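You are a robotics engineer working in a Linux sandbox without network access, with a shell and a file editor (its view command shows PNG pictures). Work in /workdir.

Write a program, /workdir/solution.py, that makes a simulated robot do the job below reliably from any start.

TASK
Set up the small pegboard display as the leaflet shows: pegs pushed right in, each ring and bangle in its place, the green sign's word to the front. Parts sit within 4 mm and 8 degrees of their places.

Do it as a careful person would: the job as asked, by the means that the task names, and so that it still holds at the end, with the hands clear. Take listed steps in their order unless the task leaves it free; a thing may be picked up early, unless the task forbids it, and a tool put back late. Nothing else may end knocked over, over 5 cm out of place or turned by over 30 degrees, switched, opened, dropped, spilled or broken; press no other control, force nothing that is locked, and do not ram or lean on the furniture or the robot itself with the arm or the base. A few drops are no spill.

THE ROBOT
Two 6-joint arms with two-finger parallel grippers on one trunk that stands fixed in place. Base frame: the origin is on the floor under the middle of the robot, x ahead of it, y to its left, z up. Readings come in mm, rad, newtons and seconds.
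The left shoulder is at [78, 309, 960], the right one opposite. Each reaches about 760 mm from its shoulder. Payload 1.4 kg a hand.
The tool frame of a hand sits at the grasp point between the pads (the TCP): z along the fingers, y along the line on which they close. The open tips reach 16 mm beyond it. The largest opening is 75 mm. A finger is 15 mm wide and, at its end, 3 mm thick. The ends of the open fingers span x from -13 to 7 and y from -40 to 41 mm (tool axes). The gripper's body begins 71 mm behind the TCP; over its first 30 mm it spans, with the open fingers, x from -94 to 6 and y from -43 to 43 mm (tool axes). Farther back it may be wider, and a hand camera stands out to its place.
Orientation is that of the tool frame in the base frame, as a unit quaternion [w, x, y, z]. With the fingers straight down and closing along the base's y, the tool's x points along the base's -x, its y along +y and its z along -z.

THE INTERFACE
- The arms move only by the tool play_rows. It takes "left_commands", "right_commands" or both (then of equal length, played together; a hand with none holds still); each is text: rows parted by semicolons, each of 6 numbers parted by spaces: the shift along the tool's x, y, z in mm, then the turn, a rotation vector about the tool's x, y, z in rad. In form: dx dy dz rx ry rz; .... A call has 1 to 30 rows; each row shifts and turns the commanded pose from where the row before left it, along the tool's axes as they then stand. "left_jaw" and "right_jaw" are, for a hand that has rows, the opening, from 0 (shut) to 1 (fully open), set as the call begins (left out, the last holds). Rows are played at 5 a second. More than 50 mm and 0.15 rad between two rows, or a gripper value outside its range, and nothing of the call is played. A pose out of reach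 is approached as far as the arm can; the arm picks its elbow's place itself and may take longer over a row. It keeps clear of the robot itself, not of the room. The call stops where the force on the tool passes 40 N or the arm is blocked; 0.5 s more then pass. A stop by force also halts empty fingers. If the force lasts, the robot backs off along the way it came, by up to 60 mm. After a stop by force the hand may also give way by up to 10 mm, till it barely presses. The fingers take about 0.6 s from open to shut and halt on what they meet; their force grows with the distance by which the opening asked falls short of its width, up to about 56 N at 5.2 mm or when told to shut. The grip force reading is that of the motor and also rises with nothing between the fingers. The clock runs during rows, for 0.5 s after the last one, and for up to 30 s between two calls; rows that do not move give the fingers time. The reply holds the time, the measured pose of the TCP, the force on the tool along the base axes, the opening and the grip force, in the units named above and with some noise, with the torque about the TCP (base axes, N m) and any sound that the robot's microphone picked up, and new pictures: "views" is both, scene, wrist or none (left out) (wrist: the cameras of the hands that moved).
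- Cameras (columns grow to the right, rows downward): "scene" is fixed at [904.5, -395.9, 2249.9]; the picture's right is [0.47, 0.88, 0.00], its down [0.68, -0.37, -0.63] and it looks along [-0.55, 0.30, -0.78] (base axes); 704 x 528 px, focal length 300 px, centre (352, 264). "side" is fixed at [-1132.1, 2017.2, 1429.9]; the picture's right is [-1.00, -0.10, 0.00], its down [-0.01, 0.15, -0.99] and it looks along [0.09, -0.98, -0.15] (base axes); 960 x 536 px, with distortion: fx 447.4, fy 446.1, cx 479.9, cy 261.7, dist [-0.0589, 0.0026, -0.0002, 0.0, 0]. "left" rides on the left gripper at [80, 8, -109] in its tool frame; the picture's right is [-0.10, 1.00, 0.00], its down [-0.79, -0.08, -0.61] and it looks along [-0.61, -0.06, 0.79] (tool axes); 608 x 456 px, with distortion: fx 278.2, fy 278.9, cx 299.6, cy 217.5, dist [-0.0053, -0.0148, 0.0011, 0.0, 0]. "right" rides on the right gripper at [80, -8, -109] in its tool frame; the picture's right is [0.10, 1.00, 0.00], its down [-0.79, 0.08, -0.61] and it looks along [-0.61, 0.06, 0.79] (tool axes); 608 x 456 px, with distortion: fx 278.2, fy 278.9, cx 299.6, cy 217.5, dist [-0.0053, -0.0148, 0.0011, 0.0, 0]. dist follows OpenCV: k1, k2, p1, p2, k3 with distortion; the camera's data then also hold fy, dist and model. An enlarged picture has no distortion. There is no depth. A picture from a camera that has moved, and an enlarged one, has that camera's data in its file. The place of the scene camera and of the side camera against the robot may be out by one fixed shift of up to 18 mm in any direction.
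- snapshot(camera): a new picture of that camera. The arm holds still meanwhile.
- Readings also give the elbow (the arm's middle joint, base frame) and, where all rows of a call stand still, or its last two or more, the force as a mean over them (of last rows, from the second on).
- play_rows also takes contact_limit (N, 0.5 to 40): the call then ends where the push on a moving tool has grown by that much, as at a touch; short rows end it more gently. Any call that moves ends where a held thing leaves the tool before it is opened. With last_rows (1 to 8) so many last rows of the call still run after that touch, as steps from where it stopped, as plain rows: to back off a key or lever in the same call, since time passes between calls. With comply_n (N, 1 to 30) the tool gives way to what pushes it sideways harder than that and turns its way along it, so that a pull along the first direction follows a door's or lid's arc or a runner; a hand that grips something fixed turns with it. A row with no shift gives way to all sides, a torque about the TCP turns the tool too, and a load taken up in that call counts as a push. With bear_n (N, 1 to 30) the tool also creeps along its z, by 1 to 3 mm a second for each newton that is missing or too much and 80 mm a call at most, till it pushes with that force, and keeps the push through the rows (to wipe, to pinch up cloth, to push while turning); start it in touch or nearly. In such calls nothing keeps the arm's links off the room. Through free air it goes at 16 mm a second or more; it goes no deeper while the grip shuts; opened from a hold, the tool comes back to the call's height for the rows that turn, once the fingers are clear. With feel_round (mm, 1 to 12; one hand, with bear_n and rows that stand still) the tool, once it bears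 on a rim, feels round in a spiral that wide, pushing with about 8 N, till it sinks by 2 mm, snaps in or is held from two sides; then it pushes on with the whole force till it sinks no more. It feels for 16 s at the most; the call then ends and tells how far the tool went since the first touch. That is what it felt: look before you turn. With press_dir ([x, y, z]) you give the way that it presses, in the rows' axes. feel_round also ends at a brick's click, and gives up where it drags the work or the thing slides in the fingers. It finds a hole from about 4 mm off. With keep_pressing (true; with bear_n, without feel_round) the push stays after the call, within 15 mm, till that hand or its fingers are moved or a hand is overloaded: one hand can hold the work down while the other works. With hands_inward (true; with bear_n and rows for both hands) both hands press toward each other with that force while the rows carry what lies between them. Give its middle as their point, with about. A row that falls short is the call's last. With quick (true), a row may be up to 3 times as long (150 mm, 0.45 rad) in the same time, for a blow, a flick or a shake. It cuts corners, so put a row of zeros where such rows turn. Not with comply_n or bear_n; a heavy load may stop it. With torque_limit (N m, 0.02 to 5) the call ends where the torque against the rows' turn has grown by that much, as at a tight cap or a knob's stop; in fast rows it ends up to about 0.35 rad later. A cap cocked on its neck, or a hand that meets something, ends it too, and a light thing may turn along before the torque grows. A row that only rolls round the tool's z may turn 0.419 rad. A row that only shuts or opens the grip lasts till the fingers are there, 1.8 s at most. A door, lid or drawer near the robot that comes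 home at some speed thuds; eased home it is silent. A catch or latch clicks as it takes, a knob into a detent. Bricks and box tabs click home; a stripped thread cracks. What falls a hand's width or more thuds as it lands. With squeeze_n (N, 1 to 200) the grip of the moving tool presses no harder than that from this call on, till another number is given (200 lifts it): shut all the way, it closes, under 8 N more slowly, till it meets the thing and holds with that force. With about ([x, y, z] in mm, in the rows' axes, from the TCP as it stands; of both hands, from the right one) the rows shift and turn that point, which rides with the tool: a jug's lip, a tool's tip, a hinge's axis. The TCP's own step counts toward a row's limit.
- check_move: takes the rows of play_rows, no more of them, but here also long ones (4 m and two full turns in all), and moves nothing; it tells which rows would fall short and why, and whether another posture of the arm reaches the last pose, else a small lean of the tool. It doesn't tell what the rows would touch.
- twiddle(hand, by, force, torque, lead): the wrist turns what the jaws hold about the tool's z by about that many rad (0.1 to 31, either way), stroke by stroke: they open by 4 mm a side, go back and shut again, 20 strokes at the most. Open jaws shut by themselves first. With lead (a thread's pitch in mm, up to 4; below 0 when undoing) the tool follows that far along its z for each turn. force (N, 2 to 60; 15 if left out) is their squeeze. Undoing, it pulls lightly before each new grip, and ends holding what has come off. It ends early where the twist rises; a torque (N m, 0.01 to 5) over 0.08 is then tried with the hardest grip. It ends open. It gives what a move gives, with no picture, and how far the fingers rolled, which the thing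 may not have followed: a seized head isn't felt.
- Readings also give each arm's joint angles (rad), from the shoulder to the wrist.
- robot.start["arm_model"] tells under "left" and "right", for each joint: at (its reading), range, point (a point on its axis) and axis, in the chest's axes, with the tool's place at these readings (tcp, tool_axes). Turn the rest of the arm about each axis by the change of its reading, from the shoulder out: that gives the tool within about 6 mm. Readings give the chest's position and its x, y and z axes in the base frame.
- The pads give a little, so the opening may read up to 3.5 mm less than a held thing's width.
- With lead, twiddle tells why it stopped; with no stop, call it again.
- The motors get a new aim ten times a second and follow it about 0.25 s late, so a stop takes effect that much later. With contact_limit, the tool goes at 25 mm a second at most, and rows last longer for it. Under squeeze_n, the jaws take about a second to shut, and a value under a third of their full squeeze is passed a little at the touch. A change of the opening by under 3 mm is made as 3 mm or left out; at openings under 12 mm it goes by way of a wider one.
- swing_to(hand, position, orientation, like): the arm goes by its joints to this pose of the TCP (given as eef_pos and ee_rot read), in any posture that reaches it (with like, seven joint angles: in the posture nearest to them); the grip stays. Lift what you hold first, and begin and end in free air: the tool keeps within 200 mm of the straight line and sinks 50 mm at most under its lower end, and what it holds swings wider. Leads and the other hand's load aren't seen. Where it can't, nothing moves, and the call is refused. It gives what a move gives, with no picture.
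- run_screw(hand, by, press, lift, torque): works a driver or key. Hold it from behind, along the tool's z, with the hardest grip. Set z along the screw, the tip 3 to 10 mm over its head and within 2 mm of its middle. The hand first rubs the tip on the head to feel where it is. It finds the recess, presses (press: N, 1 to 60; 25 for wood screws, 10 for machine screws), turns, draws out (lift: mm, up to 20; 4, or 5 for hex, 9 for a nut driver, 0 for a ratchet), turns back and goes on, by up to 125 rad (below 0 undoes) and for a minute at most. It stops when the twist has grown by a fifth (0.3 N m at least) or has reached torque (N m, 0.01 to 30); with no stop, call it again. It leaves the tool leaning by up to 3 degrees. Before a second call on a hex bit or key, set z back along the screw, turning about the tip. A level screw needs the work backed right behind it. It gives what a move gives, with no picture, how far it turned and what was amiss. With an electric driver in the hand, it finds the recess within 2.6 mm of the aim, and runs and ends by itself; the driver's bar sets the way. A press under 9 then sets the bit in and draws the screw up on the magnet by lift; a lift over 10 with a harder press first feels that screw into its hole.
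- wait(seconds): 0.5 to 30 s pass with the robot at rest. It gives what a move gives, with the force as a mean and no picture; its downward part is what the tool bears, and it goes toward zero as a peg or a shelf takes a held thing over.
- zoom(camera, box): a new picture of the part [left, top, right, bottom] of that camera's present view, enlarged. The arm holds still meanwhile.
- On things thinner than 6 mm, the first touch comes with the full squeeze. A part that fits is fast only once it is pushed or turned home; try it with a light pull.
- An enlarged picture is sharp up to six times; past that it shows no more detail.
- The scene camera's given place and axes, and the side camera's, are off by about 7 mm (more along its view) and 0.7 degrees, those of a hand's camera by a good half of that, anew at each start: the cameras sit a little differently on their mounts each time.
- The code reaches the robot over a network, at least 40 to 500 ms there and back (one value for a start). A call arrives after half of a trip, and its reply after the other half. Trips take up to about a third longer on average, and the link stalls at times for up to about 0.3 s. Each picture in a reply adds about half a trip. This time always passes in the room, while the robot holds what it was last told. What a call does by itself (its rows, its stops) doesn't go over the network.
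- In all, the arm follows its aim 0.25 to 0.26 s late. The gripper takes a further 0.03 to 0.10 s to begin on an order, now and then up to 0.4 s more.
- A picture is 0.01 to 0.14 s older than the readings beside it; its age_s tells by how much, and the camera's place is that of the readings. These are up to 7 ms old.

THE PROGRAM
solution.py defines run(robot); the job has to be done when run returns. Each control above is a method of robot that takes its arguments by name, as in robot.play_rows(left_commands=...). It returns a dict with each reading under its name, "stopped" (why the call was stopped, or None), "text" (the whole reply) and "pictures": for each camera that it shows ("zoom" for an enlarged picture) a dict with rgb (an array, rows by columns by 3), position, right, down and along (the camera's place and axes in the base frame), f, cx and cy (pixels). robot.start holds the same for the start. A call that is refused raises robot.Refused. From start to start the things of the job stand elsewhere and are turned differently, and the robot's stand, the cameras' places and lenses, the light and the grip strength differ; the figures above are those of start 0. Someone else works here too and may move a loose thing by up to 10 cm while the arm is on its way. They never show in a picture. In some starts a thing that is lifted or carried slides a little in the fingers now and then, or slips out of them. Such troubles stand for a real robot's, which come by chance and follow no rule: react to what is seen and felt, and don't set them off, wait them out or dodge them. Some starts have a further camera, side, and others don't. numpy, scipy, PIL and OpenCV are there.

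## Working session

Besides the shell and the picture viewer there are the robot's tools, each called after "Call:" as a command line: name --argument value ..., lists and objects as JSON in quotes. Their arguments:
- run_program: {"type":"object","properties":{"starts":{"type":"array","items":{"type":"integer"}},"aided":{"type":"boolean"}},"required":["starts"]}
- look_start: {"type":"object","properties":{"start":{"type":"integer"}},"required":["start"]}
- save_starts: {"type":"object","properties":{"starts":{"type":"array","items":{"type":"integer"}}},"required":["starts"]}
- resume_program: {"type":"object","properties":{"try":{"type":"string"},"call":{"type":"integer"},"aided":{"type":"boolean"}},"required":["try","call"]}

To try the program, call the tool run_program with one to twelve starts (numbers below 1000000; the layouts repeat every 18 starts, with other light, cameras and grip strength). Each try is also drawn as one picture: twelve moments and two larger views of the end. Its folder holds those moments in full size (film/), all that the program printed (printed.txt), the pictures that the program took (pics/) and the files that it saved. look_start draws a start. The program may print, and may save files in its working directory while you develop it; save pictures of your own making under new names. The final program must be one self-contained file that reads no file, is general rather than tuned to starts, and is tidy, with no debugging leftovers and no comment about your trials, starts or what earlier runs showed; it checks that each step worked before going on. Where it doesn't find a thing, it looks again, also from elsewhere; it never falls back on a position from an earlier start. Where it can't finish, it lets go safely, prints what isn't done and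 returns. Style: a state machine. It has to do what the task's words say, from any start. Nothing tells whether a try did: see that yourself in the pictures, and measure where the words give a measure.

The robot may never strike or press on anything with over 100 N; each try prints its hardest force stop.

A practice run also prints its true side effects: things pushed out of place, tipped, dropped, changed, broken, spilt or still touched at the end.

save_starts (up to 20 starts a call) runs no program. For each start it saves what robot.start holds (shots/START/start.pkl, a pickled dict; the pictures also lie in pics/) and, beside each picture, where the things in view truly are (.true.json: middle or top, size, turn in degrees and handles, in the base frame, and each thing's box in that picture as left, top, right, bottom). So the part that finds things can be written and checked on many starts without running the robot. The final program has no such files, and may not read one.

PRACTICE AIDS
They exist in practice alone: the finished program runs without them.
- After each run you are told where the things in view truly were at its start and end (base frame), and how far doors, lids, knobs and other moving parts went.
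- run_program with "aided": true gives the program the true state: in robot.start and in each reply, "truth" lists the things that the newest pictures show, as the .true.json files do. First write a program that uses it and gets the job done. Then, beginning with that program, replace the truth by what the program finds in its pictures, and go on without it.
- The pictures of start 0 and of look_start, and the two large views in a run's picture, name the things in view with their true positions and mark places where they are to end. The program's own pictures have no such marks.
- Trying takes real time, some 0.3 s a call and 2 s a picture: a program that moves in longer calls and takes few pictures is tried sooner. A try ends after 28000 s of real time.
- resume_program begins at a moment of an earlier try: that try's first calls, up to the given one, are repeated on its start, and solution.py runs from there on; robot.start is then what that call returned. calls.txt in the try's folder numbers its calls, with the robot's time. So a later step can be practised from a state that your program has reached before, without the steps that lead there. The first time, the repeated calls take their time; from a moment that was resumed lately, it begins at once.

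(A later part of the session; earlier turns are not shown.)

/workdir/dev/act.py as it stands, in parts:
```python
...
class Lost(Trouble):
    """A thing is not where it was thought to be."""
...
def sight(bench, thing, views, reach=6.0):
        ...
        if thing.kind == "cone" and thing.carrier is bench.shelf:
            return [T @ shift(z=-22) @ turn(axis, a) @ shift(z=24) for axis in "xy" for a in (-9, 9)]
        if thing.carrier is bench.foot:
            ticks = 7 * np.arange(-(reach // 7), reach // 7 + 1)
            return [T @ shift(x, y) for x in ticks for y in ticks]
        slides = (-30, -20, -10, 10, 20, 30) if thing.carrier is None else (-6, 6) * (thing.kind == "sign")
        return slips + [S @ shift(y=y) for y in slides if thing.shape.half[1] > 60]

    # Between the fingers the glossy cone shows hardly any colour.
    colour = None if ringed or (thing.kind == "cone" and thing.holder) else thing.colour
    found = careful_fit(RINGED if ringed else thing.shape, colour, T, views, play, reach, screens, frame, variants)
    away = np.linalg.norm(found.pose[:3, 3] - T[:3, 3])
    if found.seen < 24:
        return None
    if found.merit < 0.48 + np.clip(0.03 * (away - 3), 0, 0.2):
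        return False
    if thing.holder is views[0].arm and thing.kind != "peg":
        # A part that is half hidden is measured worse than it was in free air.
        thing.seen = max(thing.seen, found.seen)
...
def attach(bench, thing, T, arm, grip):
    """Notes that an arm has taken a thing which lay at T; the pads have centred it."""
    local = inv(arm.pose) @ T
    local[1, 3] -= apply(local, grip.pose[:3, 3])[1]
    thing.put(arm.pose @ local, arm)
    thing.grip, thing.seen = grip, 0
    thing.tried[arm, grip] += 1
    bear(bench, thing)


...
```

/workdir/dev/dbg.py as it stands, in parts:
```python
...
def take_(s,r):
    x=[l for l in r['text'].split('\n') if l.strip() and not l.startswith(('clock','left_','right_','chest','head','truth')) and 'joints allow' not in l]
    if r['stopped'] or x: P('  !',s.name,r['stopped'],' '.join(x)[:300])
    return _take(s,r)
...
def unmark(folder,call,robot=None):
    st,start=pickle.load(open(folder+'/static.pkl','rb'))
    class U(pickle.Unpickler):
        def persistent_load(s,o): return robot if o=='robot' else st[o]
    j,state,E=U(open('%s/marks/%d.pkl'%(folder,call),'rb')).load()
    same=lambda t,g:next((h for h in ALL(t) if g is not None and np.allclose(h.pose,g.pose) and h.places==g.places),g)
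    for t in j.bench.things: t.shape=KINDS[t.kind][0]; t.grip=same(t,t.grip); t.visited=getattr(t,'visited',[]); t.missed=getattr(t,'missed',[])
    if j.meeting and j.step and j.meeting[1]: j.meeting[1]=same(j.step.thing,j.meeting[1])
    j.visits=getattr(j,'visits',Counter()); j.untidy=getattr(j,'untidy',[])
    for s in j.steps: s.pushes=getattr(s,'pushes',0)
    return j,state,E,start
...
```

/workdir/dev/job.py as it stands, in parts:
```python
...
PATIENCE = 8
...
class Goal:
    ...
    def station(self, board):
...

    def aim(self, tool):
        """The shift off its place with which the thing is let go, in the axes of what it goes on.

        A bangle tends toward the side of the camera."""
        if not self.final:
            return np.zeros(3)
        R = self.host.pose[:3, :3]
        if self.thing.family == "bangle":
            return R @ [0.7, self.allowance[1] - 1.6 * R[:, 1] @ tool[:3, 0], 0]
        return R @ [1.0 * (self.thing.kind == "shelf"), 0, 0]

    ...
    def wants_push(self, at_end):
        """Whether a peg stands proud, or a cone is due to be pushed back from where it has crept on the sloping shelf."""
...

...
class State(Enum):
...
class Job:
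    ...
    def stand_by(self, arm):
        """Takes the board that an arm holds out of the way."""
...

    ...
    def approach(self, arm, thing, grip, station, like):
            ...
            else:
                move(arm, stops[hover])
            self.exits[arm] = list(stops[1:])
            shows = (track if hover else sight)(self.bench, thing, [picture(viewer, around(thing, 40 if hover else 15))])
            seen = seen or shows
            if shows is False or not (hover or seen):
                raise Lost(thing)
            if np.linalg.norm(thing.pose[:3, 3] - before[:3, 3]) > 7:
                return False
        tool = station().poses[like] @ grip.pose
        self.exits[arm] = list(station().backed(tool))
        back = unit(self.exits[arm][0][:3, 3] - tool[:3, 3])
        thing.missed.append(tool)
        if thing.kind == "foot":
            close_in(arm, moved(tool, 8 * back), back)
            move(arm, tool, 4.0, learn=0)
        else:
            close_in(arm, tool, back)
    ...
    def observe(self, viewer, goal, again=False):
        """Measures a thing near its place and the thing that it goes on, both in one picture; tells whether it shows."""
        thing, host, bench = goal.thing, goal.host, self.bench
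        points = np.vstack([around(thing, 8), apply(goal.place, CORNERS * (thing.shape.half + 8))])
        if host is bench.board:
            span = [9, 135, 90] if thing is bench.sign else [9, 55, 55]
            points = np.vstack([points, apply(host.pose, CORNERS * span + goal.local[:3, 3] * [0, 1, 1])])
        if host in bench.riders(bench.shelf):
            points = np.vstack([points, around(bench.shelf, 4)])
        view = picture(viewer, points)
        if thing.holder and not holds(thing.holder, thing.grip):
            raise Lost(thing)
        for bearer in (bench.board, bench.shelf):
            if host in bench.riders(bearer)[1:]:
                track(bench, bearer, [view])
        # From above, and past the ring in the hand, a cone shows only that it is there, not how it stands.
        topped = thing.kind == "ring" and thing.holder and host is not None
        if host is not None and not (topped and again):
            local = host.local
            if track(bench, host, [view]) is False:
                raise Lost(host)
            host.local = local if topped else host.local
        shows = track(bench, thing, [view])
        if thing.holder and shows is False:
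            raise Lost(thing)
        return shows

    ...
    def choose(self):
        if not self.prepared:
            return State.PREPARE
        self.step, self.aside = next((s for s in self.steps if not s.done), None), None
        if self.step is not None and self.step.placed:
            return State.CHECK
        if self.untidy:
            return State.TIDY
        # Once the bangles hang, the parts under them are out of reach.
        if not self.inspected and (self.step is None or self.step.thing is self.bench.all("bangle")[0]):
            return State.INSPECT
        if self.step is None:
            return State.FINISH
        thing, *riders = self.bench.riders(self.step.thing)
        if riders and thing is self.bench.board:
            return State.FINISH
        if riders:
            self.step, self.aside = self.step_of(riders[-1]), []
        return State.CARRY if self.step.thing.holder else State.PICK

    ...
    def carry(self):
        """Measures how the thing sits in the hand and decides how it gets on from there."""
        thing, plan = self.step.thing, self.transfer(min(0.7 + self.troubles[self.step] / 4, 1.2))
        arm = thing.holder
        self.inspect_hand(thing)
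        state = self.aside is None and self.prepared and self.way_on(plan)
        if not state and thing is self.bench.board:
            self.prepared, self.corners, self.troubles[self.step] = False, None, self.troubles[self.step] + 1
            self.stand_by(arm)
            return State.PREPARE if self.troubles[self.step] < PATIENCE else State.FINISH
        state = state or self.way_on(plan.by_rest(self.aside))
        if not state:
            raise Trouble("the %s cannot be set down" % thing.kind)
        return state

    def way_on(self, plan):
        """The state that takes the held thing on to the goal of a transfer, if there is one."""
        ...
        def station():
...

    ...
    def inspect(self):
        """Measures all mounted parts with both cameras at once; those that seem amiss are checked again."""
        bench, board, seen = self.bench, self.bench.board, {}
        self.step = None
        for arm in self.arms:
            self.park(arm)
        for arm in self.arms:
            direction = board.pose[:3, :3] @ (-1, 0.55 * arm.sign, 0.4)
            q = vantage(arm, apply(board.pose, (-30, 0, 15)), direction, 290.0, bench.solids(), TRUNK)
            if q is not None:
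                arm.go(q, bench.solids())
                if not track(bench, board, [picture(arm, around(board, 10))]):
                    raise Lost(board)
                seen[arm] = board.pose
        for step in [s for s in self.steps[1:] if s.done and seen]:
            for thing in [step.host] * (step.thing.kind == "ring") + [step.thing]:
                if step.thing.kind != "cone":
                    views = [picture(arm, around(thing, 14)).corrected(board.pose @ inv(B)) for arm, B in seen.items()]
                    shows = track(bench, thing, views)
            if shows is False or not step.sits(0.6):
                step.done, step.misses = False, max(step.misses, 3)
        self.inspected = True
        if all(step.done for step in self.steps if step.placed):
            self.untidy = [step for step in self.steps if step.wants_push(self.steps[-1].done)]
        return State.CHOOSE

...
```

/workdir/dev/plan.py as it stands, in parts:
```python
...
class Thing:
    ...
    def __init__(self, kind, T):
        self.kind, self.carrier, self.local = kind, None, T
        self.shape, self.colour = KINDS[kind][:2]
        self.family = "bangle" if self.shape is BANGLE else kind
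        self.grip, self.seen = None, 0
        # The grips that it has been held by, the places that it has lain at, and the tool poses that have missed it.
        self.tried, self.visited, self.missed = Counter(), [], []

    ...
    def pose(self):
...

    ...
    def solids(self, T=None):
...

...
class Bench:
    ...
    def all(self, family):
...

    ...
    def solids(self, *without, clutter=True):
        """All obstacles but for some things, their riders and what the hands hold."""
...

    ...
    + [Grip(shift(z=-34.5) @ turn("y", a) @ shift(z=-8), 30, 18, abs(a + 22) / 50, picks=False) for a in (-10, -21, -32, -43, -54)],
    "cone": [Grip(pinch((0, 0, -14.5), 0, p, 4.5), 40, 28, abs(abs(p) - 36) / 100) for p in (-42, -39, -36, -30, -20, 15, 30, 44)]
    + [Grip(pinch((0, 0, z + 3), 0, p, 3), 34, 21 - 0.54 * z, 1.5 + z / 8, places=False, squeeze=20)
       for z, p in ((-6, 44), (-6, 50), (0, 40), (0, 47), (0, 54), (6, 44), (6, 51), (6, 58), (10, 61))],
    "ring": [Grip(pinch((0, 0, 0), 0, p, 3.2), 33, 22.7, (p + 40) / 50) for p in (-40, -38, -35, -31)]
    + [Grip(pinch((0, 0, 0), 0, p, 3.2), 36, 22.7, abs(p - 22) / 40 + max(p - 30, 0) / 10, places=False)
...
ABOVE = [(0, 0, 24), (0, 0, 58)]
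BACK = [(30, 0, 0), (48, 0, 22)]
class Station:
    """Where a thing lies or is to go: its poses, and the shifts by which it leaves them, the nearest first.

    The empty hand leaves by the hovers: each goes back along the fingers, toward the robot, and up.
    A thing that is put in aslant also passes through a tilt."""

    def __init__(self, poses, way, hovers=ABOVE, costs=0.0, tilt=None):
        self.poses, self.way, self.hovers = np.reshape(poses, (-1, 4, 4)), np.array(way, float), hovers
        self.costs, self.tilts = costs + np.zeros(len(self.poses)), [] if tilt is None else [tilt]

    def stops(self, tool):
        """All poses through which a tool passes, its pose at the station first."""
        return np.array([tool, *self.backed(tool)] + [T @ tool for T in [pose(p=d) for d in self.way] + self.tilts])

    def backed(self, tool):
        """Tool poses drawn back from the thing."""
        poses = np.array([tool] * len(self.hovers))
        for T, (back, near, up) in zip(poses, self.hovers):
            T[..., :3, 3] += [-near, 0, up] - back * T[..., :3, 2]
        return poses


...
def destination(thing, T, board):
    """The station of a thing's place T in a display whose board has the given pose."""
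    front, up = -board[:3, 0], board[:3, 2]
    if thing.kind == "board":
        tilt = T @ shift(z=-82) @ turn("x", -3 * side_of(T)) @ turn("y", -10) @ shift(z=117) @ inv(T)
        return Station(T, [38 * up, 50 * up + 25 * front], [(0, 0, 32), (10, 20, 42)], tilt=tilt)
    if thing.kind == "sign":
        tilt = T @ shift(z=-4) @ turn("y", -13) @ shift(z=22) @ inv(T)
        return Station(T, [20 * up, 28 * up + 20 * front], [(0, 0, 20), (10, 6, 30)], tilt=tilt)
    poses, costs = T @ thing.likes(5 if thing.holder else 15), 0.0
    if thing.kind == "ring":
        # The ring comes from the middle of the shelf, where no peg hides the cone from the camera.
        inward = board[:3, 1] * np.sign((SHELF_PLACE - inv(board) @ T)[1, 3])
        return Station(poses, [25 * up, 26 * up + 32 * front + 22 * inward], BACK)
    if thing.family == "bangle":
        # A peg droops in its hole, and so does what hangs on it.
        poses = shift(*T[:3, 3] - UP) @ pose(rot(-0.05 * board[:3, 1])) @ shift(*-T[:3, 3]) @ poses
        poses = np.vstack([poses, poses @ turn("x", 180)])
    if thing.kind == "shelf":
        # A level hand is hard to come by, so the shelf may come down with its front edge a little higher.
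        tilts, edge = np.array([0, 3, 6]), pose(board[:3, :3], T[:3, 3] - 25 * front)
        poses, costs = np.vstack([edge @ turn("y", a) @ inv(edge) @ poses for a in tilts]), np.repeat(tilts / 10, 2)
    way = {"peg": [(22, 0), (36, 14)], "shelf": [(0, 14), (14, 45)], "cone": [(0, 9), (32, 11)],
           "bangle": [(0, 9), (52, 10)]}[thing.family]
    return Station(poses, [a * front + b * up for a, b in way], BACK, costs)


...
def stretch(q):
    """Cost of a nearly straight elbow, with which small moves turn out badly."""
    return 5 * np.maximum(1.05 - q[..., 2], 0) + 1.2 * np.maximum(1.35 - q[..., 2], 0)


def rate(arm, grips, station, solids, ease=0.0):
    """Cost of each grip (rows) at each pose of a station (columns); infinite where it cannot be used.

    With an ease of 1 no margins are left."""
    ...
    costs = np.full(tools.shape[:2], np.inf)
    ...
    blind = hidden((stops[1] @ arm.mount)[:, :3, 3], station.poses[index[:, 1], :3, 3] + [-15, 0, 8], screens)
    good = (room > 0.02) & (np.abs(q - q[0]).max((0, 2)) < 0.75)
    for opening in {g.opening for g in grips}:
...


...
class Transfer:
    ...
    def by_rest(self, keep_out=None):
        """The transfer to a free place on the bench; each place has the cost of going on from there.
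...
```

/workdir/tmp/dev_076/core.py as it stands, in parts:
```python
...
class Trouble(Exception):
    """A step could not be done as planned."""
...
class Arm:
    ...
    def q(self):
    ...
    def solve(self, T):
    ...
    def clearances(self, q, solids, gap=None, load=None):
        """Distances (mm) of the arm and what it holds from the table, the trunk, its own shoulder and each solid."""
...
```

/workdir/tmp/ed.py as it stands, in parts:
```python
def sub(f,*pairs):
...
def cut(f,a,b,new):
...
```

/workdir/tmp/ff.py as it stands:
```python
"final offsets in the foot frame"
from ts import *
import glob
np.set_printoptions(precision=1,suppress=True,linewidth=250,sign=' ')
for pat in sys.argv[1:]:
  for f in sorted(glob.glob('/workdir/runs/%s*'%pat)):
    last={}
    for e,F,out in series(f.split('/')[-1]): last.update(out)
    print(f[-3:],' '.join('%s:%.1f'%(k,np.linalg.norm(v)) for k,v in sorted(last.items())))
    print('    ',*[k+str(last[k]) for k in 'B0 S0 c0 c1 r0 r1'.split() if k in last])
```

```bash
cd /workdir; sed -i "s/and 'joints allow' not in l\]/and 'joints allow' not in l and 'stops so far' not in l]/" dev/dbg.py; for r in 143 145 146 147 148 149 150; do echo == $r; grep -v "None stops so far: [0-9]*$" runs/077_start$r/log.txt | grep -B5 -A3 "  ! " | cut -c1-330 | head -24; done; grep -v "None stops so far: [0-9]*$" runs/077_start143/log.txt | awk -F'[][]' '$2>=895 && $2<=975' | cut -c1-150
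```

```text
== 143
[204]   sight board held  sup 0.96/0.97 n 417 d [-0.2  0.2 -0.1] [ 0.1 -0.1 -0.1] err [0.5 0.7 0.8]
[211]   settle 1.35 in 7
[213]   sight foot   sup 0.82/0.99 n 249 d [-0.1  0.4  0.4] [ 0.2 -0.2  0. ] err [ 0.7  1.4 -0. ]
[213]   sight board held  sup 0.95/0.95 n 432 d [ 0.3 -0.   0.1] [-0.   0.1 -0.1] err [0.1 0.6 0.2]
[224]   settle 0.88 in 10
[236]   ! left stopped in row 18 (left hand): the arm was blocked; the commanded pose is now the measured one stops so far: 1 stopped in row 18 (left hand): the arm was blocked; the commanded pose is now the measured one
[238]   sight foot   sup 0.97/0.99 n 174 d [-1.   2.4 -0.3] [0.4 0.1 0.5] err [ 1.9  1.7 -0.3]
[238]   sight board held  sup 0.94/0.96 n 420 d [ 5.5 -0.7  2.2] [-0.2  0.3 -0.3] err [1.1 0.2 0.2]
[242] CHECK board 783s
== 145
== 146
== 147
== 148
== 149
[122]   sight board held  sup 0.94/0.94 n 484 d [-0.4 -1.8  0.5] [ 0.3 -0.  -0. ] err [-0.4  0.5  0.1]
[125]   settle 1.41 in 3
[127]   sight foot   sup 0.84/0.99 n 239 d [0.1 0.  0.5] [ 0.1 -0.4 -0.1] err [ 0.9  1.3 -0.5]
[127]   sight board held  sup 0.95/0.93 n 494 d [0.5 1.  0.1] [-0.  0. -0.] err [-0.4  0.6 -0.3]
[137]   settle 0.67 in 9
[149]   ! left stopped in row 17 (left hand): the arm was blocked; the commanded pose is now the measured one stops so far: 1 stopped in row 17 (left hand): the arm was blocked; the commanded pose is now the measured one
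[151]   sight foot   sup 0.94/0.98 n 171 d [-3.9  4.7 -0.6] [0.4 0.1 0.5] err [ 1.   1.7 -0.6]
[151]   sight board held  sup 0.93/0.95 n 485 d [ 6.9 -1.9  0.4] [ 0.1  1.1 -0.6] err [0.2 0.8 0. ]
[155] CHECK board 658s
== 150
[899]   sight ring   sup 0.93/0.93 n 133 d [-0.2  1.2  0.7] [ 0.4 -0.2  0. ] err [0.4 1.2 1.2]
[899] CHOOSE ring 1710s
[899] PICK ring 1710s
[904]   sight ring   sup 0.55/1.00 n 161 d [-2.5 -1.2 -1. ] [0.  0.1 0.1] err [-2.  -0.   0.2]
[907]   sight ring   sup 0.88/0.97 n 161 d [0.1 0.2 0.2] [-0.   0.1  0.1] err [-1.9  0.2  0.4]
[921]   settle 3.83 in 13
[926]   settle 5.18 in 4
[931]   settle 5.02 in 4
[932]   grip left 0.0
[933]   TROUBLE the ring is not where it was ['pick']
[933] RECOVER ring 1734s
[935] SEARCH ring 1735s
[944] CHOOSE ring 1751s
[944] PICK ring 1751s
[948]   sight ring   sup 1.00/1.00 n 140 d [-0.6  0.3 -0.4] [-0.   0.1  0. ] err [-1.2 -0.1  1.5]
[951]   sight ring   sup 1.00/1.00 n 136 d [0.2 0.3 0.1] [-0.  -0.3 -0. ] err [-1.1  0.2  1.5]
[953]   settle 0.83 in 1
[954]   grip left 21.1
[956]   by left 7
[956] CARRY ring 1767s
[958]   sight ring held  sup 0.99/0.99 n 76 d [-0.1  0.5  0.6] [-0.2 -0.5  0.1] err [-0.6  0.6  0.4]
[958] PLACE ring 1770s
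[961]   sight ring held  sup 0.95/0.95 n 75 d [ 0.4  0.  -0.6] [-0.1  0.3  0. ] err [-0.3  0.6  1.1]
[964]   sight ring held  sup 0.99/0.99 n 75 d [-0.1 -0.   0. ] [ 0.1  0.1 -0. ] err [-0.8  0.5  0.8]
[967]   settle 0.66 in 2
[969]   settle 0.51 in 2
[975]   sight ring   sup 0.98/0.98 n 140 d [ 0.8 -1.2 -0.5] [-0.3 -0.1  0. ] err [ 0.7 -0.5  0. ]
[975] CHOOSE ring 1788s
[975] PICK ring 1788s
```

```bash
cd /workdir/runs/077_start143; python ../../tmp/mont.py /workdir/tmp/m.png 3 0.7 s0899.jpg s0904.jpg s0907.jpg; cd ../../tmp; python st.py 077_start143 900 933 | cut -c1-200; python - <<'EOT'
import sys; sys.path.insert(0,'/workdir/dev')
from dbg import *
np.set_printoptions(precision=1,suppress=True,linewidth=200)
j,s,E,st=unmark('/workdir/runs/077_start143',933)
th=j.step.thing; print(th.pose[:3,3]); T=th.missed[-1]; print(T.round(2)); a=j.arms[0]
print(a.pose.round(2)); c=a.clearances(a.solve(T),j.bench.solids(th),36); print(c)
for t in j.bench.things: print(t.kind,t.pose[:3,3])
print(j.bench.rack.pose[:3,3],j.bench.cradle.pose[:3,3])
EOT
```

```text
900 l 3 cmd [ 0.2  0.4 -1. ] [-5.6  9.9 -6. ] pos [ 215.8  408.8 1088.1] dq [0 0 0 0 0 0 0] F [ 0 -2 -2]
901 r 23 cmd [ 156.8 -537.4 -437.4] [ 837.8 -144.9 1108.3] pos [ 229.4 -408.6 1089.6] dq [0 0 0 0 0 0 0] F [2 0 1]
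902 l 18 cmd [ -46.9 -222.2  363.2] [ 100.4 1326.8 -480.6] pos [390.  168.7 827.8] dq [ 700 1628    0 -605  144 -503  747] F [-4  0  3]
903 l 3 cmd [-0.3  1.1 -4.5] [  2.9 -13.8  11.3] pos [391.8 169.7 828.3] dq [-3  0  0 -6  1  0 -2] F [-6  0  1]
905 l 7 cmd [-25.1   0.   36.5] [ 5.2  5.8 -6.6] pos [390.7 166.  788.8] dq [   8   72    0   25 -111   -1   14] F [0 0 2]
906 l 3 cmd [ 0.  -0.5 -6.5] [  0.4 -14.9   7.9] pos [391.5 166.3 789.6] dq [ 0  0  0 -4  1  0 -1] F [-1  1  1]
908 l 7 cmd [-13.8   1.9  21.8] [-1.1 17.4 -8.7] pos [389.2 165.9 768.9] dq [  0  47   0   4 -45  -2   5] F [-1  1  2]
909 l 2 cmd [-2.7  0.4  0.7] [ 1.9 -2.  -2.3] pos [388.2 166.4 766.8] dq [-1  5  0  0  0  0  0] F [-2  0  3]
910 l 2 cmd [-0.5 -0.1  0.7] [ 3.8  4.2 -2. ] pos [388.4 166.5 766.9] dq [ 0  2  0  0  0 -4  0] F [-2  0  4]
911 l 2 cmd [-0.6  0.   0.7] [ 2.   2.4 -1. ] pos [388.5 166.6 766.8] dq [-2  0  0  0  0  0  0] F [-4  0  4]
912 l 2 cmd [-0.5 -0.1  0.5] [ 2.3  1.8 -0.6] pos [388.7 166.  767.1] dq [ 2  0  0  0  0 -3  0] F [0 1 5]
913 l 2 cmd [-1.5  1.6  1.1] [-7.9 -7.   9.3] pos [388.4 165.7 767.1] dq [ 1  0  0  0  0  0 -2] F [0 0 2]
914 l 2 cmd [-0.3 -0.3  0.9] [-1.2 -0.3 -5.9] pos [388.6 166.1 767. ] dq [-1  1  0 -4  3  0  0] F [-5  0  6]
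915 l 2 cmd [-1.   0.4  0.8] [-0.8  2.7 -3. ] pos [388.7 166.5 767. ] dq [-2  0  0  0  0  0  0] F [-4  0  6]
916 l 2 cmd [-0.9  0.3  0.4] [ 0.8 -0.  -0.7] pos [388.9 166.7 766.9] dq [-2  2  0  0  2  0 -2] F [-5 -1  6]
917 l 2 cmd [ 0.1 -0.8  1. ] [ 8.7 10.8 -1.4] pos [389.2 166.1 767.2] dq [ 0  0  0  0 -2 -5  2] F [-2  0  6]
918 l 2 cmd [-3.3  2.2  1.3] [-13.4 -15.6   0.1] pos [389.4 166.6 767.4] dq [ 0  5  0 -8 11  1 -3] F [-9  0  8]
919 l 2 cmd [-1.   0.5  0.8] [-4.4  3.1 -0.5] pos [389.3 166.1 767.5] dq [ 0  0  0  0  0 -1  1] F [-5  0  9]
920 l 2 cmd [-0.6  0.3  0.9] [-2.3 -1.8 -0.2] pos [389.2 166.2 768.3] dq [  2   6   0 -13  14   1  -1] F [-7  1  8]
921 l 2 cmd [-0.8  0.3  1. ] [-7.7  3.6 -2.9] pos [389.3 165.8 769.1] dq [  0   5   0 -10  12   0   0] F [-6  1  9]
922 l 4 cmd [ 22.8  -2.  -21.1] [ 4.8 27.3 -6.5] pos [387.9 166.8 771.1] dq [-2 -4  0  5  9 -1 -2] F [ 3  0 -1]
923 l 2 cmd [-3.2  0.3  0.5] [ 0.3 -6.3 13.9] pos [387.2 166.6 771.3] dq [ 0 -1  0  4 -2  0 -2] F [ 3 -1 -1]
924 l 2 cmd [ 1.2 -0.3 -1.7] [ 3.9 -3.7 10.1] pos [386.6 167.3 772. ] dq [ -2   0   0   0   4   0 -10] F [ 3  0 -3]
925 l 2 cmd [-1.  -2.5 -0.5] [13.2 -2.2 -2.1] pos [386.9 167.1 772.1] dq [ 0  0  0 -2  0 -2  0] F [-1 -1  0]
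926 l 2 cmd [ 1.4  1.8 -0.8] [-10.    1.8  -4.9] pos [385.7 166.7 772.7] dq [ 2 -2  0  2  3  0  1] F [ 8  0 -4]
927 l 2 cmd [-7.9 -1.1  9.6] [  1.5 -38.6   9.1] pos [385.  167.  768.7] dq [  2 -12   0  29 -38   7   9] F [-2  0  3]
928 l 2 cmd [-5.9 -0.4  6.1] [ 6.  11.9  4.3] pos [385.9 166.  769.4] dq [  2   8   0 -15  14  -2  -3] F [-5  1  5]
929 l 2 cmd [0.1 0.9 0.2] [ -1.5   7.  -10.2] pos [386.1 166.2 769.7] dq [ 0  0  0 -4  1  0  0] F [0 0 3]
930 l 2 cmd [-0.6 -0.1  0.4] [-0.8  1.3 -5.1] pos [386.5 167.  769.5] dq [-4  2  0  0  2 -2  0] F [-6  1  6]
931 l 2 cmd [-0.6 -0.  -0.1] [8.8 7.1 6.8] pos [386.8 166.3 769.8] dq [ 0  2  0 -3  2 -3 -2] F [-5  0  6]
932 l 6 cmd [ 7.4  1.8 -6.2] [-14.7   9.9  -8.6] pos [386.6 165.5 772.1] dq [ -2   0   0  -2   9 -11   0] F [-2 -1  1]
933 l 6 cmd [ 2.1 -0.5 -1.2] [ 5.  11.4 -4.4] pos [387.  166.1 771.6] dq [ 0  3  0 -4  1  4  0] F [-2 -1  2]
[0.06, 1.16, 0.0, 1.26, 1.29, 1.0, 0.69]
[383.6 157.  744.4]
[[ -0.5  -0.7  -0.5 385.6]
 [ -0.6   0.7  -0.5 158.9]
 [  0.6   0.   -0.8 758. ]
 [  0.    0.    0.    1. ]]
[[ -0.5  -0.7  -0.5 383.5]
 [ -0.5   0.7  -0.5 158.4]
 [  0.7   0.   -0.8 763.9]
 [  0.    0.    0.    1. ]]
[  5.8  30.  191.   40.7  30.   30.   30.   30.   30.   30.   30.   30.   30.   30.   30.   30.   30.   30.   30.   30.   30.   30.   30.   30.   30.   30.   30.   30.   30.   30.   26.8  30.   11.
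 226.7]
foot [564.3  16.  757. ]
board [570.7  19.7 863.1]
peg [496.3  79.2 809.9]
peg [544.6   3.3 809.6]
peg [593.  -72.7 854.2]
peg [496.4  78.9 944.6]
peg [544.8   2.9 944.8]
peg [592.7 -73.6 944.3]
shelf [518.1  39.1 816.7]
cone [498.4  69.2 845.2]
cone [536.5   8.1 845.1]
ring [383.6 157.  744.4]
ring [ 688.4 -396.   744.3]
orange [ 404.6 -278.3  749.5]
teal [ 393.3 -401.1  747. ]
pink [ 508.1 -288.7  748.7]
purple [ 512.4 -402.8  747.8]
sign [371.2  31.6 763.2]
[646.2 211.4 760. ] [415.6 -99.5 748. ]
```

View /workdir/tmp/m.png

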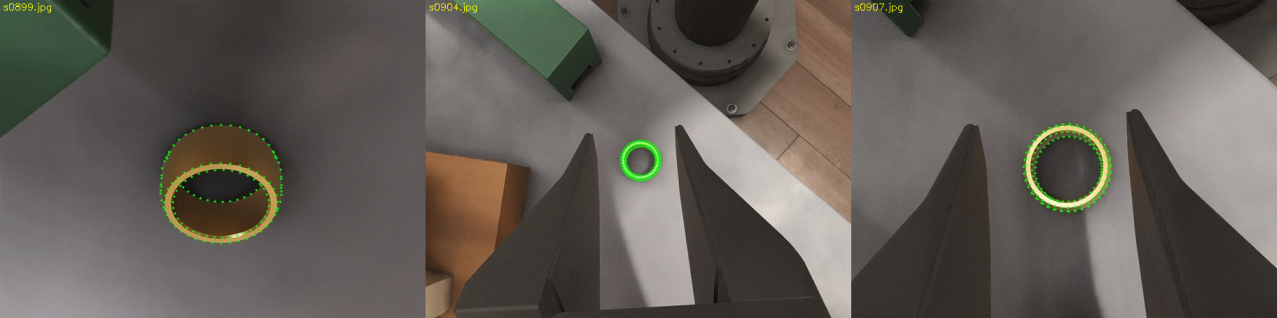

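```bash
cd /workdir/runs/077_start143; ls film | head -20; ls pics | head -5; python - <<'EOT'
import cv2,glob
f=sorted(glob.glob('film/*'))
print(f)
EOT
```

```text
00_0s.png
01_74s.png
02_125s.png
03_293s.png
04_459s.png
05_784s.png
06_972s.png
07_1331s.png
08_1642s.png
09_2237s.png
10_2616s.png
11_2921s.png
000_left.json
000_left.png
000_right.json
000_right.png
000_scene.json
['film/00_0s.png', 'film/01_74s.png', 'film/02_125s.png', 'film/03_293s.png', 'film/04_459s.png', 'film/05_784s.png', 'film/06_972s.png', 'film/07_1331s.png', 'film/08_1642s.png', 'film/09_2237s.png', 'film/10_2616s.png', 'film/11_2921s.png']
```

View /workdir/runs/077_start143/film.png

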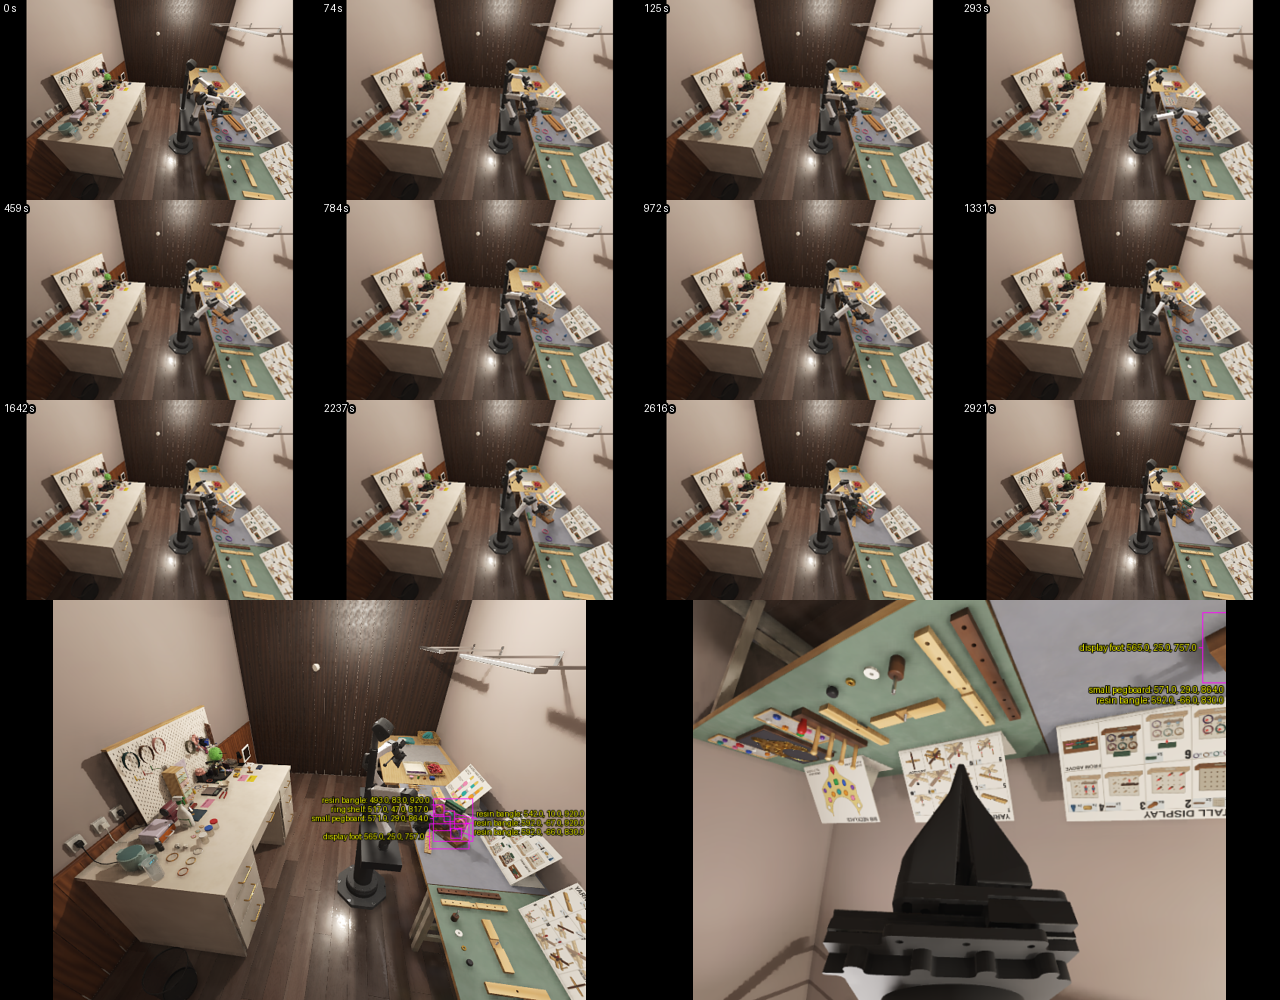

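```bash
cd /workdir/tmp; cat > gs.py <<'EOT'
import sys,glob,re,numpy as np,collections
D=collections.defaultdict(list)
for pat in sys.argv[1:]:
  for f in sorted(glob.glob('/workdir/runs/%s*'%pat)):
    k=None
    for l in open(f+'/log.txt'):
        w=l.split()
        if len(w)>2 and w[1].isupper() and w[1]!='TROUBLE': k=w[2] if w[1]=='PICK' else None; s=[]
        if k and w[1]=='settle': s.append((float(w[2]),int(w[4])))
        if k and w[1]=='by': D[k if k in('ring','cone','peg','shelf','sign','board') else 'bangle',int(w[3])].append(s)
        if k and w[1]=='TROUBLE' and s: D[k,-1].append(s)
for k in sorted(D):
    v=D[k]; print(k,len(v),'tries %.1f'%np.mean([s[0][1] for s in v if s]),[s for s in v if s and s[0][0]>1.6])
EOT
python gs.py 071 072 077
```

```text
('bangle', 0) 29 tries 2.2 []
('bangle', 1) 2 tries 1.5 []
('bangle', 2) 3 tries 2.3 []
('bangle', 3) 17 tries 3.7 [[(2.58, 7), (1.12, 3)]]
('bangle', 4) 15 tries 3.3 [[(3.94, 5)]]
('bangle', 5) 4 tries 2.8 []
('bangle', 6) 8 tries 1.9 []
('bangle', 7) 7 tries 3.1 []
('bangle', 8) 2 tries 3.5 []
('bangle', 9) 1 tries 2.0 []
('board', -1) 1 tries 3.0 []
('board', 2) 10 tries 1.8 []
('board', 3) 11 tries 2.1 []
('board', 6) 1 tries 3.0 []
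('board', 7) 1 tries 5.0 []
('cone', 0) 3 tries 3.0 []
('cone', 1) 13 tries 2.5 []
('cone', 2) 21 tries 3.4 [[(4.59, 4)], [(3.24, 8)], [(6.01, 4)]]
('cone', 3) 5 tries 1.8 []
('cone', 4) 1 tries 2.0 []
('cone', 6) 8 tries 2.4 [[(2.57, 4)]]
('cone', 7) 15 tries 4.9 [[(3.5, 4)], [(5.53, 6), (1.13, 5), (0.9, 7)]]
('cone', 8) 2 tries 4.5 [[(9.43, 6)]]
('cone', 9) 1 tries 4.0 []
('cone', 10) 1 tries 5.0 []
('cone', 11) 1 tries 8.0 [[(9.35, 8), (3.79, 7), (0.82, 2)]]
('cone', 15) 3 tries 3.3 []
('peg', 2) 78 tries 2.7 [[(2.08, 5)], [(2.22, 6)]]
('peg', 3) 26 tries 3.3 [[(2.21, 5)]]
('peg', 4) 18 tries 2.2 []
('peg', 5) 5 tries 3.4 []
('ring', -1) 7 tries 5.3 [[(12.49, 4)], [(8.83, 4)], [(7.63, 4)], [(7.61, 4)], [(8.58, 4)], [(6.7, 4)], [(3.83, 13), (5.18, 4), (5.02, 4)]]
('ring', 0) 28 tries 6.0 [[(2.19, 5)], [(3.31, 6)], [(2.43, 4)], [(1.76, 14)], [(4.08, 4)], [(2.09, 6)], [(3.76, 5)], [(3.1, 5)], [(2.51, 7)], [(5.14, 4), (1.02, 8), (4.27, 4)], [(2.09, 7)], [(2.28, 14)], [(2.24, 5)], [(2.62, 14)], [(3.11, 4)]]
('ring', 1) 12 tries 2.6 []
('ring', 2) 2 tries 3.0 [[(2.15, 5)]]
('ring', 3) 1 tries 5.0 [[(2.21, 5)]]
('ring', 7) 13 tries 2.6 []
('ring', 8) 14 tries 4.4 [[(3.39, 4)]]
('ring', 9) 2 tries 3.5 [[(4.38, 5), (7.57, 9), (2.38, 8)]]
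('ring', 10) 1 tries 5.0 []
('shelf', 0) 2 tries 1.5 []
('shelf', 1) 1 tries 1.0 []
('shelf', 2) 3 tries 1.7 []
('shelf', 5) 1 tries 1.0 []
('shelf', 6) 8 tries 1.8 []
('shelf', 7) 1 tries 10.0 [[(2.68, 10)]]
('shelf', 10) 5 tries 2.6 []
('shelf', 11) 5 tries 3.6 [[(2.26, 6)]]
('shelf', 21) 1 tries 1.0 []
('sign', 2) 2 tries 2.0 []
('sign', 3) 5 tries 2.8 []
('sign', 4) 8 tries 2.5 []
('sign', 12) 1 tries 4.0 []
('sign', 14) 1 tries 1.0 []
('sign', 22) 1 tries 2.0 []
('sign', 23) 1 tries 3.0 []
('sign', 24) 1 tries 2.0 []
('sign', 41) 1 tries 4.0 []
```

```bash
cd /workdir/tmp; cat > e1.py <<'EOT'
from ed import *
sub('plan.py','''(p + 40) / 50) for p in (-40, -38, -35, -31)]''','''(p + 38) / 50) for p in (-38, -36, -33, -30)]''',
'for p in (-42, -39, -36, -30, -20, 15, 30, 44)','for p in (-41, -39, -36, -30, -20, 15, 30, 44)',
'''        self.grip, self.seen = None, 0
''','''        self.grip, self.seen, self.failures = None, 0, 0
''',
'''    A thing that is put in aslant also passes through a tilt."""

    def __init__(self, poses, way, hovers=ABOVE, costs=0.0, tilt=None):
        self.poses, self.way, self.hovers = np.reshape(poses, (-1, 4, 4)), np.array(way, float), hovers
''','''    A thing that is put in aslant also passes through a tilt. Fine work needs some bend (rad) of the elbow."""

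    def __init__(self, poses, way, hovers=ABOVE, costs=0.0, tilt=None, bend=0.0):
        self.poses, self.way, self.hovers, self.bend = np.reshape(poses, (-1, 4, 4)), np.array(way, float), hovers, bend
''',
'''22 * inward], BACK)''','''22 * inward], BACK, bend=0.85)''',
'''for a, b in way], BACK, costs)''','''for a, b in way], BACK, costs, bend=0.85)''',
'''    good = (room > 0.02) & (np.abs(q - q[0]).max((0, 2)) < 0.75)''',
'''    good = (room > 0.02) & (np.abs(q - q[0]).max((0, 2)) < 0.75) & (q[0, :, 2] > station.bend - 0.25 * ease ** 2)''',
'''    return 5 * np.maximum(1.05 - q[..., 2], 0) + 1.2 * np.maximum(1.35 - q[..., 2], 0)''',
'''    return np.maximum([0.75, 1.05, 1.35] - q[..., 2:3], 0) @ (10, 5, 1.2)''')
sub('act.py','''    thing.grip, thing.seen = grip, 0
''','''    thing.grip, thing.seen, thing.failures = grip, 0, 0
''','''    # Between the fingers the glossy cone shows hardly any colour.
    colour = None if ringed or (thing.kind == "cone" and thing.holder) else thing.colour
''','''    # Between the fingers the glossy cone shows hardly any colour, and its outline may fade away.
    glossy = thing.kind == "cone" and thing.holder
    colour = None if ringed or glossy else thing.colour
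''','''        return False
    if thing.holder is views[0].arm''','''        return None if glossy else False
    if thing.holder is views[0].arm''')
sub('job.py','''R @ [0.7, self.allowance[1] - 1.6 * R[:, 1] @ tool[:3, 0], 0]''','''R @ (self.allowance * [1, 1, 0] + [0.7, -1.6 * R[:, 1] @ tool[:3, 0], 0])''',
'''        if self.untidy:
            return State.TIDY
        # Once the bangles hang, the parts under them are out of reach.
        if not self.inspected and (self.step is None or self.step.thing is self.bench.all("bangle")[0]):
            return State.INSPECT
''','''        # Once the bangles hang, the parts under them are out of reach.
        if not self.untidy and (self.step is None or self.step.thing is self.bench.all("bangle")[0]):
            if not self.inspected:
                return State.INSPECT
            self.untidy = [step for step in self.steps if step.done and step.wants_push(self.step is None)]
        if self.untidy:
            return State.TIDY
''','''        if all(step.done for step in self.steps if step.placed):
            self.untidy = [step for step in self.steps if step.wants_push(self.steps[-1].done)]
''','',
'''        if thing.holder and shows is False:
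            raise Lost(thing)
        return shows''','''        if thing.holder and shows is False and (goal.final or thing.failures < 2):
            raise Lost(thing)
        return shows''',
'''            arm = thing.holder
            arm.forces.pop("press", None)
''','''            arm, thing.failures = thing.holder, thing.failures + 1
            arm.forces.pop("press", None)
''')
cut('job.py','''        state = self.aside is None and self.prepared and self.way_on(plan)''','''        if not state:
            raise Trouble("the %s cannot be set down"''','''        due = self.aside is None and self.prepared
        # After two failures with this grip, the thing is set down and taken anew if that can be done.
        state = due and (thing.failures < 2 or thing is self.bench.board) and self.way_on(plan)
        if not state and thing is self.bench.board:
            self.prepared, self.corners, self.troubles[self.step] = False, None, self.troubles[self.step] + 1
            self.stand_by(arm)
            return State.PREPARE if self.troubles[self.step] < PATIENCE else State.FINISH
        state = state or self.way_on(plan.by_rest(self.aside)) or (due and self.way_on(plan))
''')
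sub('dbg.py',"t.missed=getattr(t,'missed',[])","t.missed=getattr(t,'missed',[]); t.failures=getattr(t,'failures',0)")
EOT
python e1.py; grep -n "stretch" ../dev/*.py; cat dry.py | head -80; cat dryA.txt | cut -c1-420 | sed -n '1p;11p;13p'
```

```text
../dev/core.py:149:    """Distance in rad from the nearest joint limit; the stretched elbow counts as one."""
../dev/plan.py:329:def stretch(q):
../dev/plan.py:355:            cost = 0.08 / room[chosen] + tight + 0.15 * np.abs(q[0, chosen, 5]) + stretch(q[0, chosen]) + blind[chosen]
../dev/plan.py:644:            cost = 0.12 / np.abs(room) + stretch(q[:, 0]) + station.costs + np.array([[g.cost] for g in grips])
"dry run: ideal fake robot, perfect perception"
from ow import *
import job,act,core,traceback
from job import *
def send(s,commands,**o):
    COUNT[0]+=1
    commands=np.clip(commands,LOW+.004,HIGH-.004)
    s.rows(commands); q=commands[-1]; before=s.read
    r=q-s.bias-s.effort(q)/STIFFNESS; d=r-s.read; s.read=s.read+np.sign(d)*np.maximum(np.abs(d)-BAND,0)
    s.way=np.clip(s.way+(s.read-before)/.003,-1,1)
    if 'jaw' in o: s.gap=o['jaw']
    return True
COUNT=[0,0]
Arm.send=send
class Pic:
    def corrected(s,by): return s
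def pic(arm,points=None): COUNT[1]+=1; return Pic()
for m in(job,act): m.picture=pic; m.sight=m.track=lambda *a,**k:True
def holds(arm,grip): arm.gap=grip.width; return True
job.holds=act.holds=holds
job.seat_peg=lambda bench,arm,peg,place: move(arm,place()@shift(z=-3)@inv(peg.local))
_un=job.unload
def unl(a): J.last=a.q[2]; _un(a)
job.unload=unl
class J(Job):
    def sink_board(s,*a): pass
    def __init__(s,L):
        b,A,_=world(L%18); arms=iter(A); job.Arm=lambda r,n:next(arms); Job.__init__(s,None); job.Arm=Arm
        s.L=L; s.bench=b; s.steps=leaflet(b); s.log=[]; s.rnd=np.random.default_rng(L)
        for a in A: a.base=shift(*s.rnd.normal(0,4,3)*(L>17))@a.base
        for a in s.arms: a.read=a.to_read(parked(a)); a.command=forward(a.stand,a.read)
    def enter(s,state):
        t=time.time()
        try: n=getattr(s,state.name.lower())()
        except Trouble as e:
            s.log.append('TROUBLE %s %s: %s @%s'%(state.name,s.step and s.step.thing.kind,e,[f.name for f in traceback.extract_tb(e.__traceback__)][1:])); pickle.dump((s.__dict__,state),open('dry%d.pkl'%s.L,'wb'))
            if s.step is None: return None
            th=s.step.thing
            if s.aside is not None or state in(State.PREPARE,State.SLIDE): return None
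            for a in s.arms: unload(a); s.exits[a]=[]; a.read=a.to_read(parked(a)); a.command=forward(a.stand,a.read)
            th.put(s.step.place,s.step.host); s.step.done=True; return State.CHOOSE
        th=s.step.thing if s.step else None; r=s.rnd.uniform(-1,1,6)
        if state in(State.PICK,State.HAND_OVER) and th.holder:
            k={'bangle':(3,1,3,4,4,2),'peg':(1,.3,1,2,4,0)}.get(th.family,(1.5,.3,1.5,1,2,1))*r
            th.local=pose(rot(np.radians(k[3:])),k[:3])@th.local
        if state is State.PLACE and th.kind=='board' and s.goal.final: s.bench.foot.put(s.bench.foot.pose@shift(-8+5*r[0],(6+5*r[1])*side_of(s.bench.foot.pose))@turn("z",(1.2+1.5*r[2])*side_of(s.bench.foot.pose)))
        if state is State.SLIDE: s.bench.foot.put(s.bench.foot.pose@shift(3*r[0],3*r[1])@turn('z',r[2]))
        if state is State.PLACE and s.goal.final and th.kind in('ring','cone','sign','board'): s.log.append('q%.1f'%s.last)
        if state is State.PICK and th.holder: s.log.append('| %s%s:%s%d'%('~' if s.aside is not None else '',th.kind,th.holder.name[0],(GRIPS[th.family]+RIGHTING.get(th.family,[])).index(th.grip)))
        if state is State.HAND_OVER: s.log.append('>')
        if state is State.SLIDE: s.log.append('slide%s'%spot_of(s.bench.foot.pose).round().tolist())
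        if state is State.PLACE and not s.goal.final: s.log.append('rest%s'%th.pose[:2,3].round().astype(int).tolist())
        if time.time()-t>15: s.log.append('(%s %.0fs)'%(state.name,time.time()-t))
        if len(s.log)>150: return None
        return n
for L in map(int,sys.argv[1:]):
    t0=time.time(); COUNT[:]=0,0; j=J(L)
    try: j.run(State.PREPARE)
    except Exception: traceback.print_exc()
    import re
    print('L%d'%L,re.sub(r'\| peg:\w+ > ','',' '.join(j.log)).replace('TROUBLE','\n   TROUBLE').replace(', ',',').replace('.0','').replace('| ','').replace(' rest',''),COUNT,'%.0fs %dMB'%(time.time()-t0,__import__('resource').getrusage(0).ru_maxrss/1000),flush=True)
L0 ~shelf:l2[398,254] ~sign:l3[678,366] slide[531,95,32] board:l2 q1.5 shelf:l5 > cone:r6[454,2] cone:l3 q1.6 cone:r8[356,212] cone:l0 q1.4 ring:r8[356,198] ring:l0 q1.5 ring:r8[356,198] ring:l1 q1.2 orange:r6 teal:r0 pink:r0 purple:r9 sign:l3 q1.2 [591, 223] 105s 184MB
L10 ~orange:r2[384,72] ~pink:r7[384,-152] ~purple:r9[664,-334] ~cone:r6[580,-348] ~cone:r15[453,-124] ~ring:r7[370,2] ~ring:r10[538,-362] slide[665,-90,-157] slide[662,-91,-139] slide[662,-92,-72] slide[550,-178,-44] board:l6 > q1.8 shelf:l6 > cone:r6[454,-82] cone:r2 q1 cone:r8[496,-68] cone:r6[510,-26] cone:r8[636,-236] cone:r2 q1.2 ring:r8[622,-250] ring:r0 q0.8 ring:r7[370,-12] ring:l7[454,114] ring:r8[622,-250] 
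L12 (PREPARE 16s) ~sign:l3[412,-180] ~cone:r6[370,142] ~cone:r6[370,184] slide[572,105,138] slide[532,88,32] board:l2 q1.3 shelf:l10 > cone:l3 q1.5 cone:l6[356,226] cone:l0 q1.4 ring:r8[314,156] ring:l0 q1.4 ring:r9[314,156] ring:l0 q1.2 orange:r6 teal:r0 pink:l3 purple:r7[342,-166] purple:l3 sign:l4 q1.4 [625, 232] 118s 246MB
```

```bash
cd /workdir/tmp; export OMP_NUM_THREADS=1 OPENBLAS_NUM_THREADS=1; (python dry.py 10 0 1 2 3 4 5 6 7 > dryA.txt 2>&1 &) ; (python dry.py 12 28 8 9 11 13 14 15 16 17 > dryB.txt 2>&1 &); sleep 570; cat dryA.txt dryB.txt
```

```text
L10 ~orange:r2[384,72] ~teal:r9[664,-334] ~pink:r8[538,-68] ~pink:l3[622,380] 
   TROUBLE PICK purple: no hand can take the purple @['pick'] [69, 24] 18s 163MB
L0 ~shelf:l2[398,254] ~sign:l3[678,366] slide[531,95,32] board:l2 q1.5 shelf:l5 > cone:r6[454,2] cone:l3 q1.6 cone:r8[356,212] cone:l0 q1.4 ring:r8[356,198] ring:l0 q1.4 ring:r8[356,198] ring:l0 q1.2 orange:r6 teal:r0 pink:r0 purple:r9 sign:l3 q1.2 [611, 259] 104s 186MB
L1 slide[506,76,28] board:l2 q1.5 shelf:r11 > cone:r7[300,240] cone:l1 q1.7 cone:r7[300,240] cone:l0 q1.4 ring:r8[244,226] ring:l0 q1.4 ring:r8[244,226] ring:l0 q1.4 orange:l3 teal:r0 pink:l3 purple:l4 sign:l3 q1.3 [566, 247] 103s 223MB
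L2 board:l3 q1.2 shelf:r6 > cone:l2 q1.5 cone:r6[258,142] cone:l1 q1.4 ring:r0 q1.2 ring:r7[272,128] ring:l0 q1.1 orange:l3 teal:r0 pink:r0 purple:r5[328,-110] purple:l3 sign:l4 q1 [539, 238] 84s 223MB
L3 ~cone:r15[566,-180] slide[597,155,28] board:l3 q1.1 shelf:l10 > cone:r6[328,170] cone:l2 q1.5 cone:r7[356,198] cone:l1 q1.4 ring:r8[328,170] ring:l0 q1.4 ring:r8[328,170] ring:l0 q1.3 orange:r7 teal:r7 pink:r1 purple:r0 sign:l14 q1 [588, 253] 93s 228MB
L4 ~shelf:l2[580,338] ~sign:l2[356,184] slide[527,45,23] board:l2 q1.3 shelf:l10 > cone:r7[356,114] cone:l3 q1.5 cone:r7[425,-110] cone:l2 q1.3 ring:r8[454,-68] ring:l8[594,226] ring:l0 q1.4 ring:r8[356,114] ring:l2 q1.1 orange:r6 teal:r0 pink:r0 purple:r7[342,-208] purple:l4 sign:l3 q1.1 [642, 271] 112s 228MB
L12 ~sign:l2[622,478] ~cone:r6[370,156] ~cone:r6[496,-166] slide[571,104,135] slide[532,103,32] board:l2 q1.4 shelf:l10 > cone:l2 q1.6 cone:r7[342,212] cone:l1 q1.5 ring:r8[328,156] ring:l0 q1.5 ring:r9[314,156] ring:l0 q1.3 orange:r2 teal:r0 pink:l3 purple:r9 sign:l3 q1.3 [628, 262] 115s 221MB
L28 ~orange:r2[384,72] ~teal:r9[664,-334] ~pink:r8[538,-68] ~pink:l3[622,380] 
   TROUBLE PICK purple: no hand can take the purple @['pick'] [69, 24] 17s 221MB
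L8 ~cone:l10[230,128] ~cone:r7[622,-194] slide[533,74,27] board:l2 q1.4 shelf:l6 > cone:l2 q1.5 cone:r6[244,184] cone:l1 q1.4 ring:r7[244,170] ring:l0 q1.4 ring:r8[244,170] ring:l0 q1.2 orange:r6 teal:r6 pink:l3 purple:l4 sign:l22 q1 [589, 253] 121s 227MB
L9 slide[487,-45,9] board:l3 q1.2 shelf:r7 > cone:r7[328,212] cone:l2 q1.5 cone:r2 q1.8 ring:r0 q1.5 ring:r7[300,128] ring:l0 q1.1 orange:r5 teal:r0 pink:r0 purple:r2[370,-208] purple:l4 sign:l4 q1.1 [549, 241] 89s 227MB
L11 (PREPARE 15s) slide[478,-7,11] board:l2 q1.3 shelf:l2[257,240] shelf:r11 > cone:r7[258,268] cone:l2 q1.6 cone:r2 q1.7 ring:r0 q1.3 ring:r7[244,184] ring:l0 q1.4 orange:r5 teal:r0 pink:l3 purple:l4 sign:l4 q1.4 [545, 241] 86s 227MB
L13 ~cone:l10[314,408] slide[541,102,31] board:l2 q1.4 shelf:l10 > cone:l1 q1.7 cone:r7[342,240] cone:l1 q1.4 ring:r9[342,240] ring:l0 q1.4 ring:r9[342,240] ring:l0 q1.2 orange:r2 teal:r6 pink:r1 purple:r0 sign:l3 q1.2 [568, 247] 89s 227MB
```

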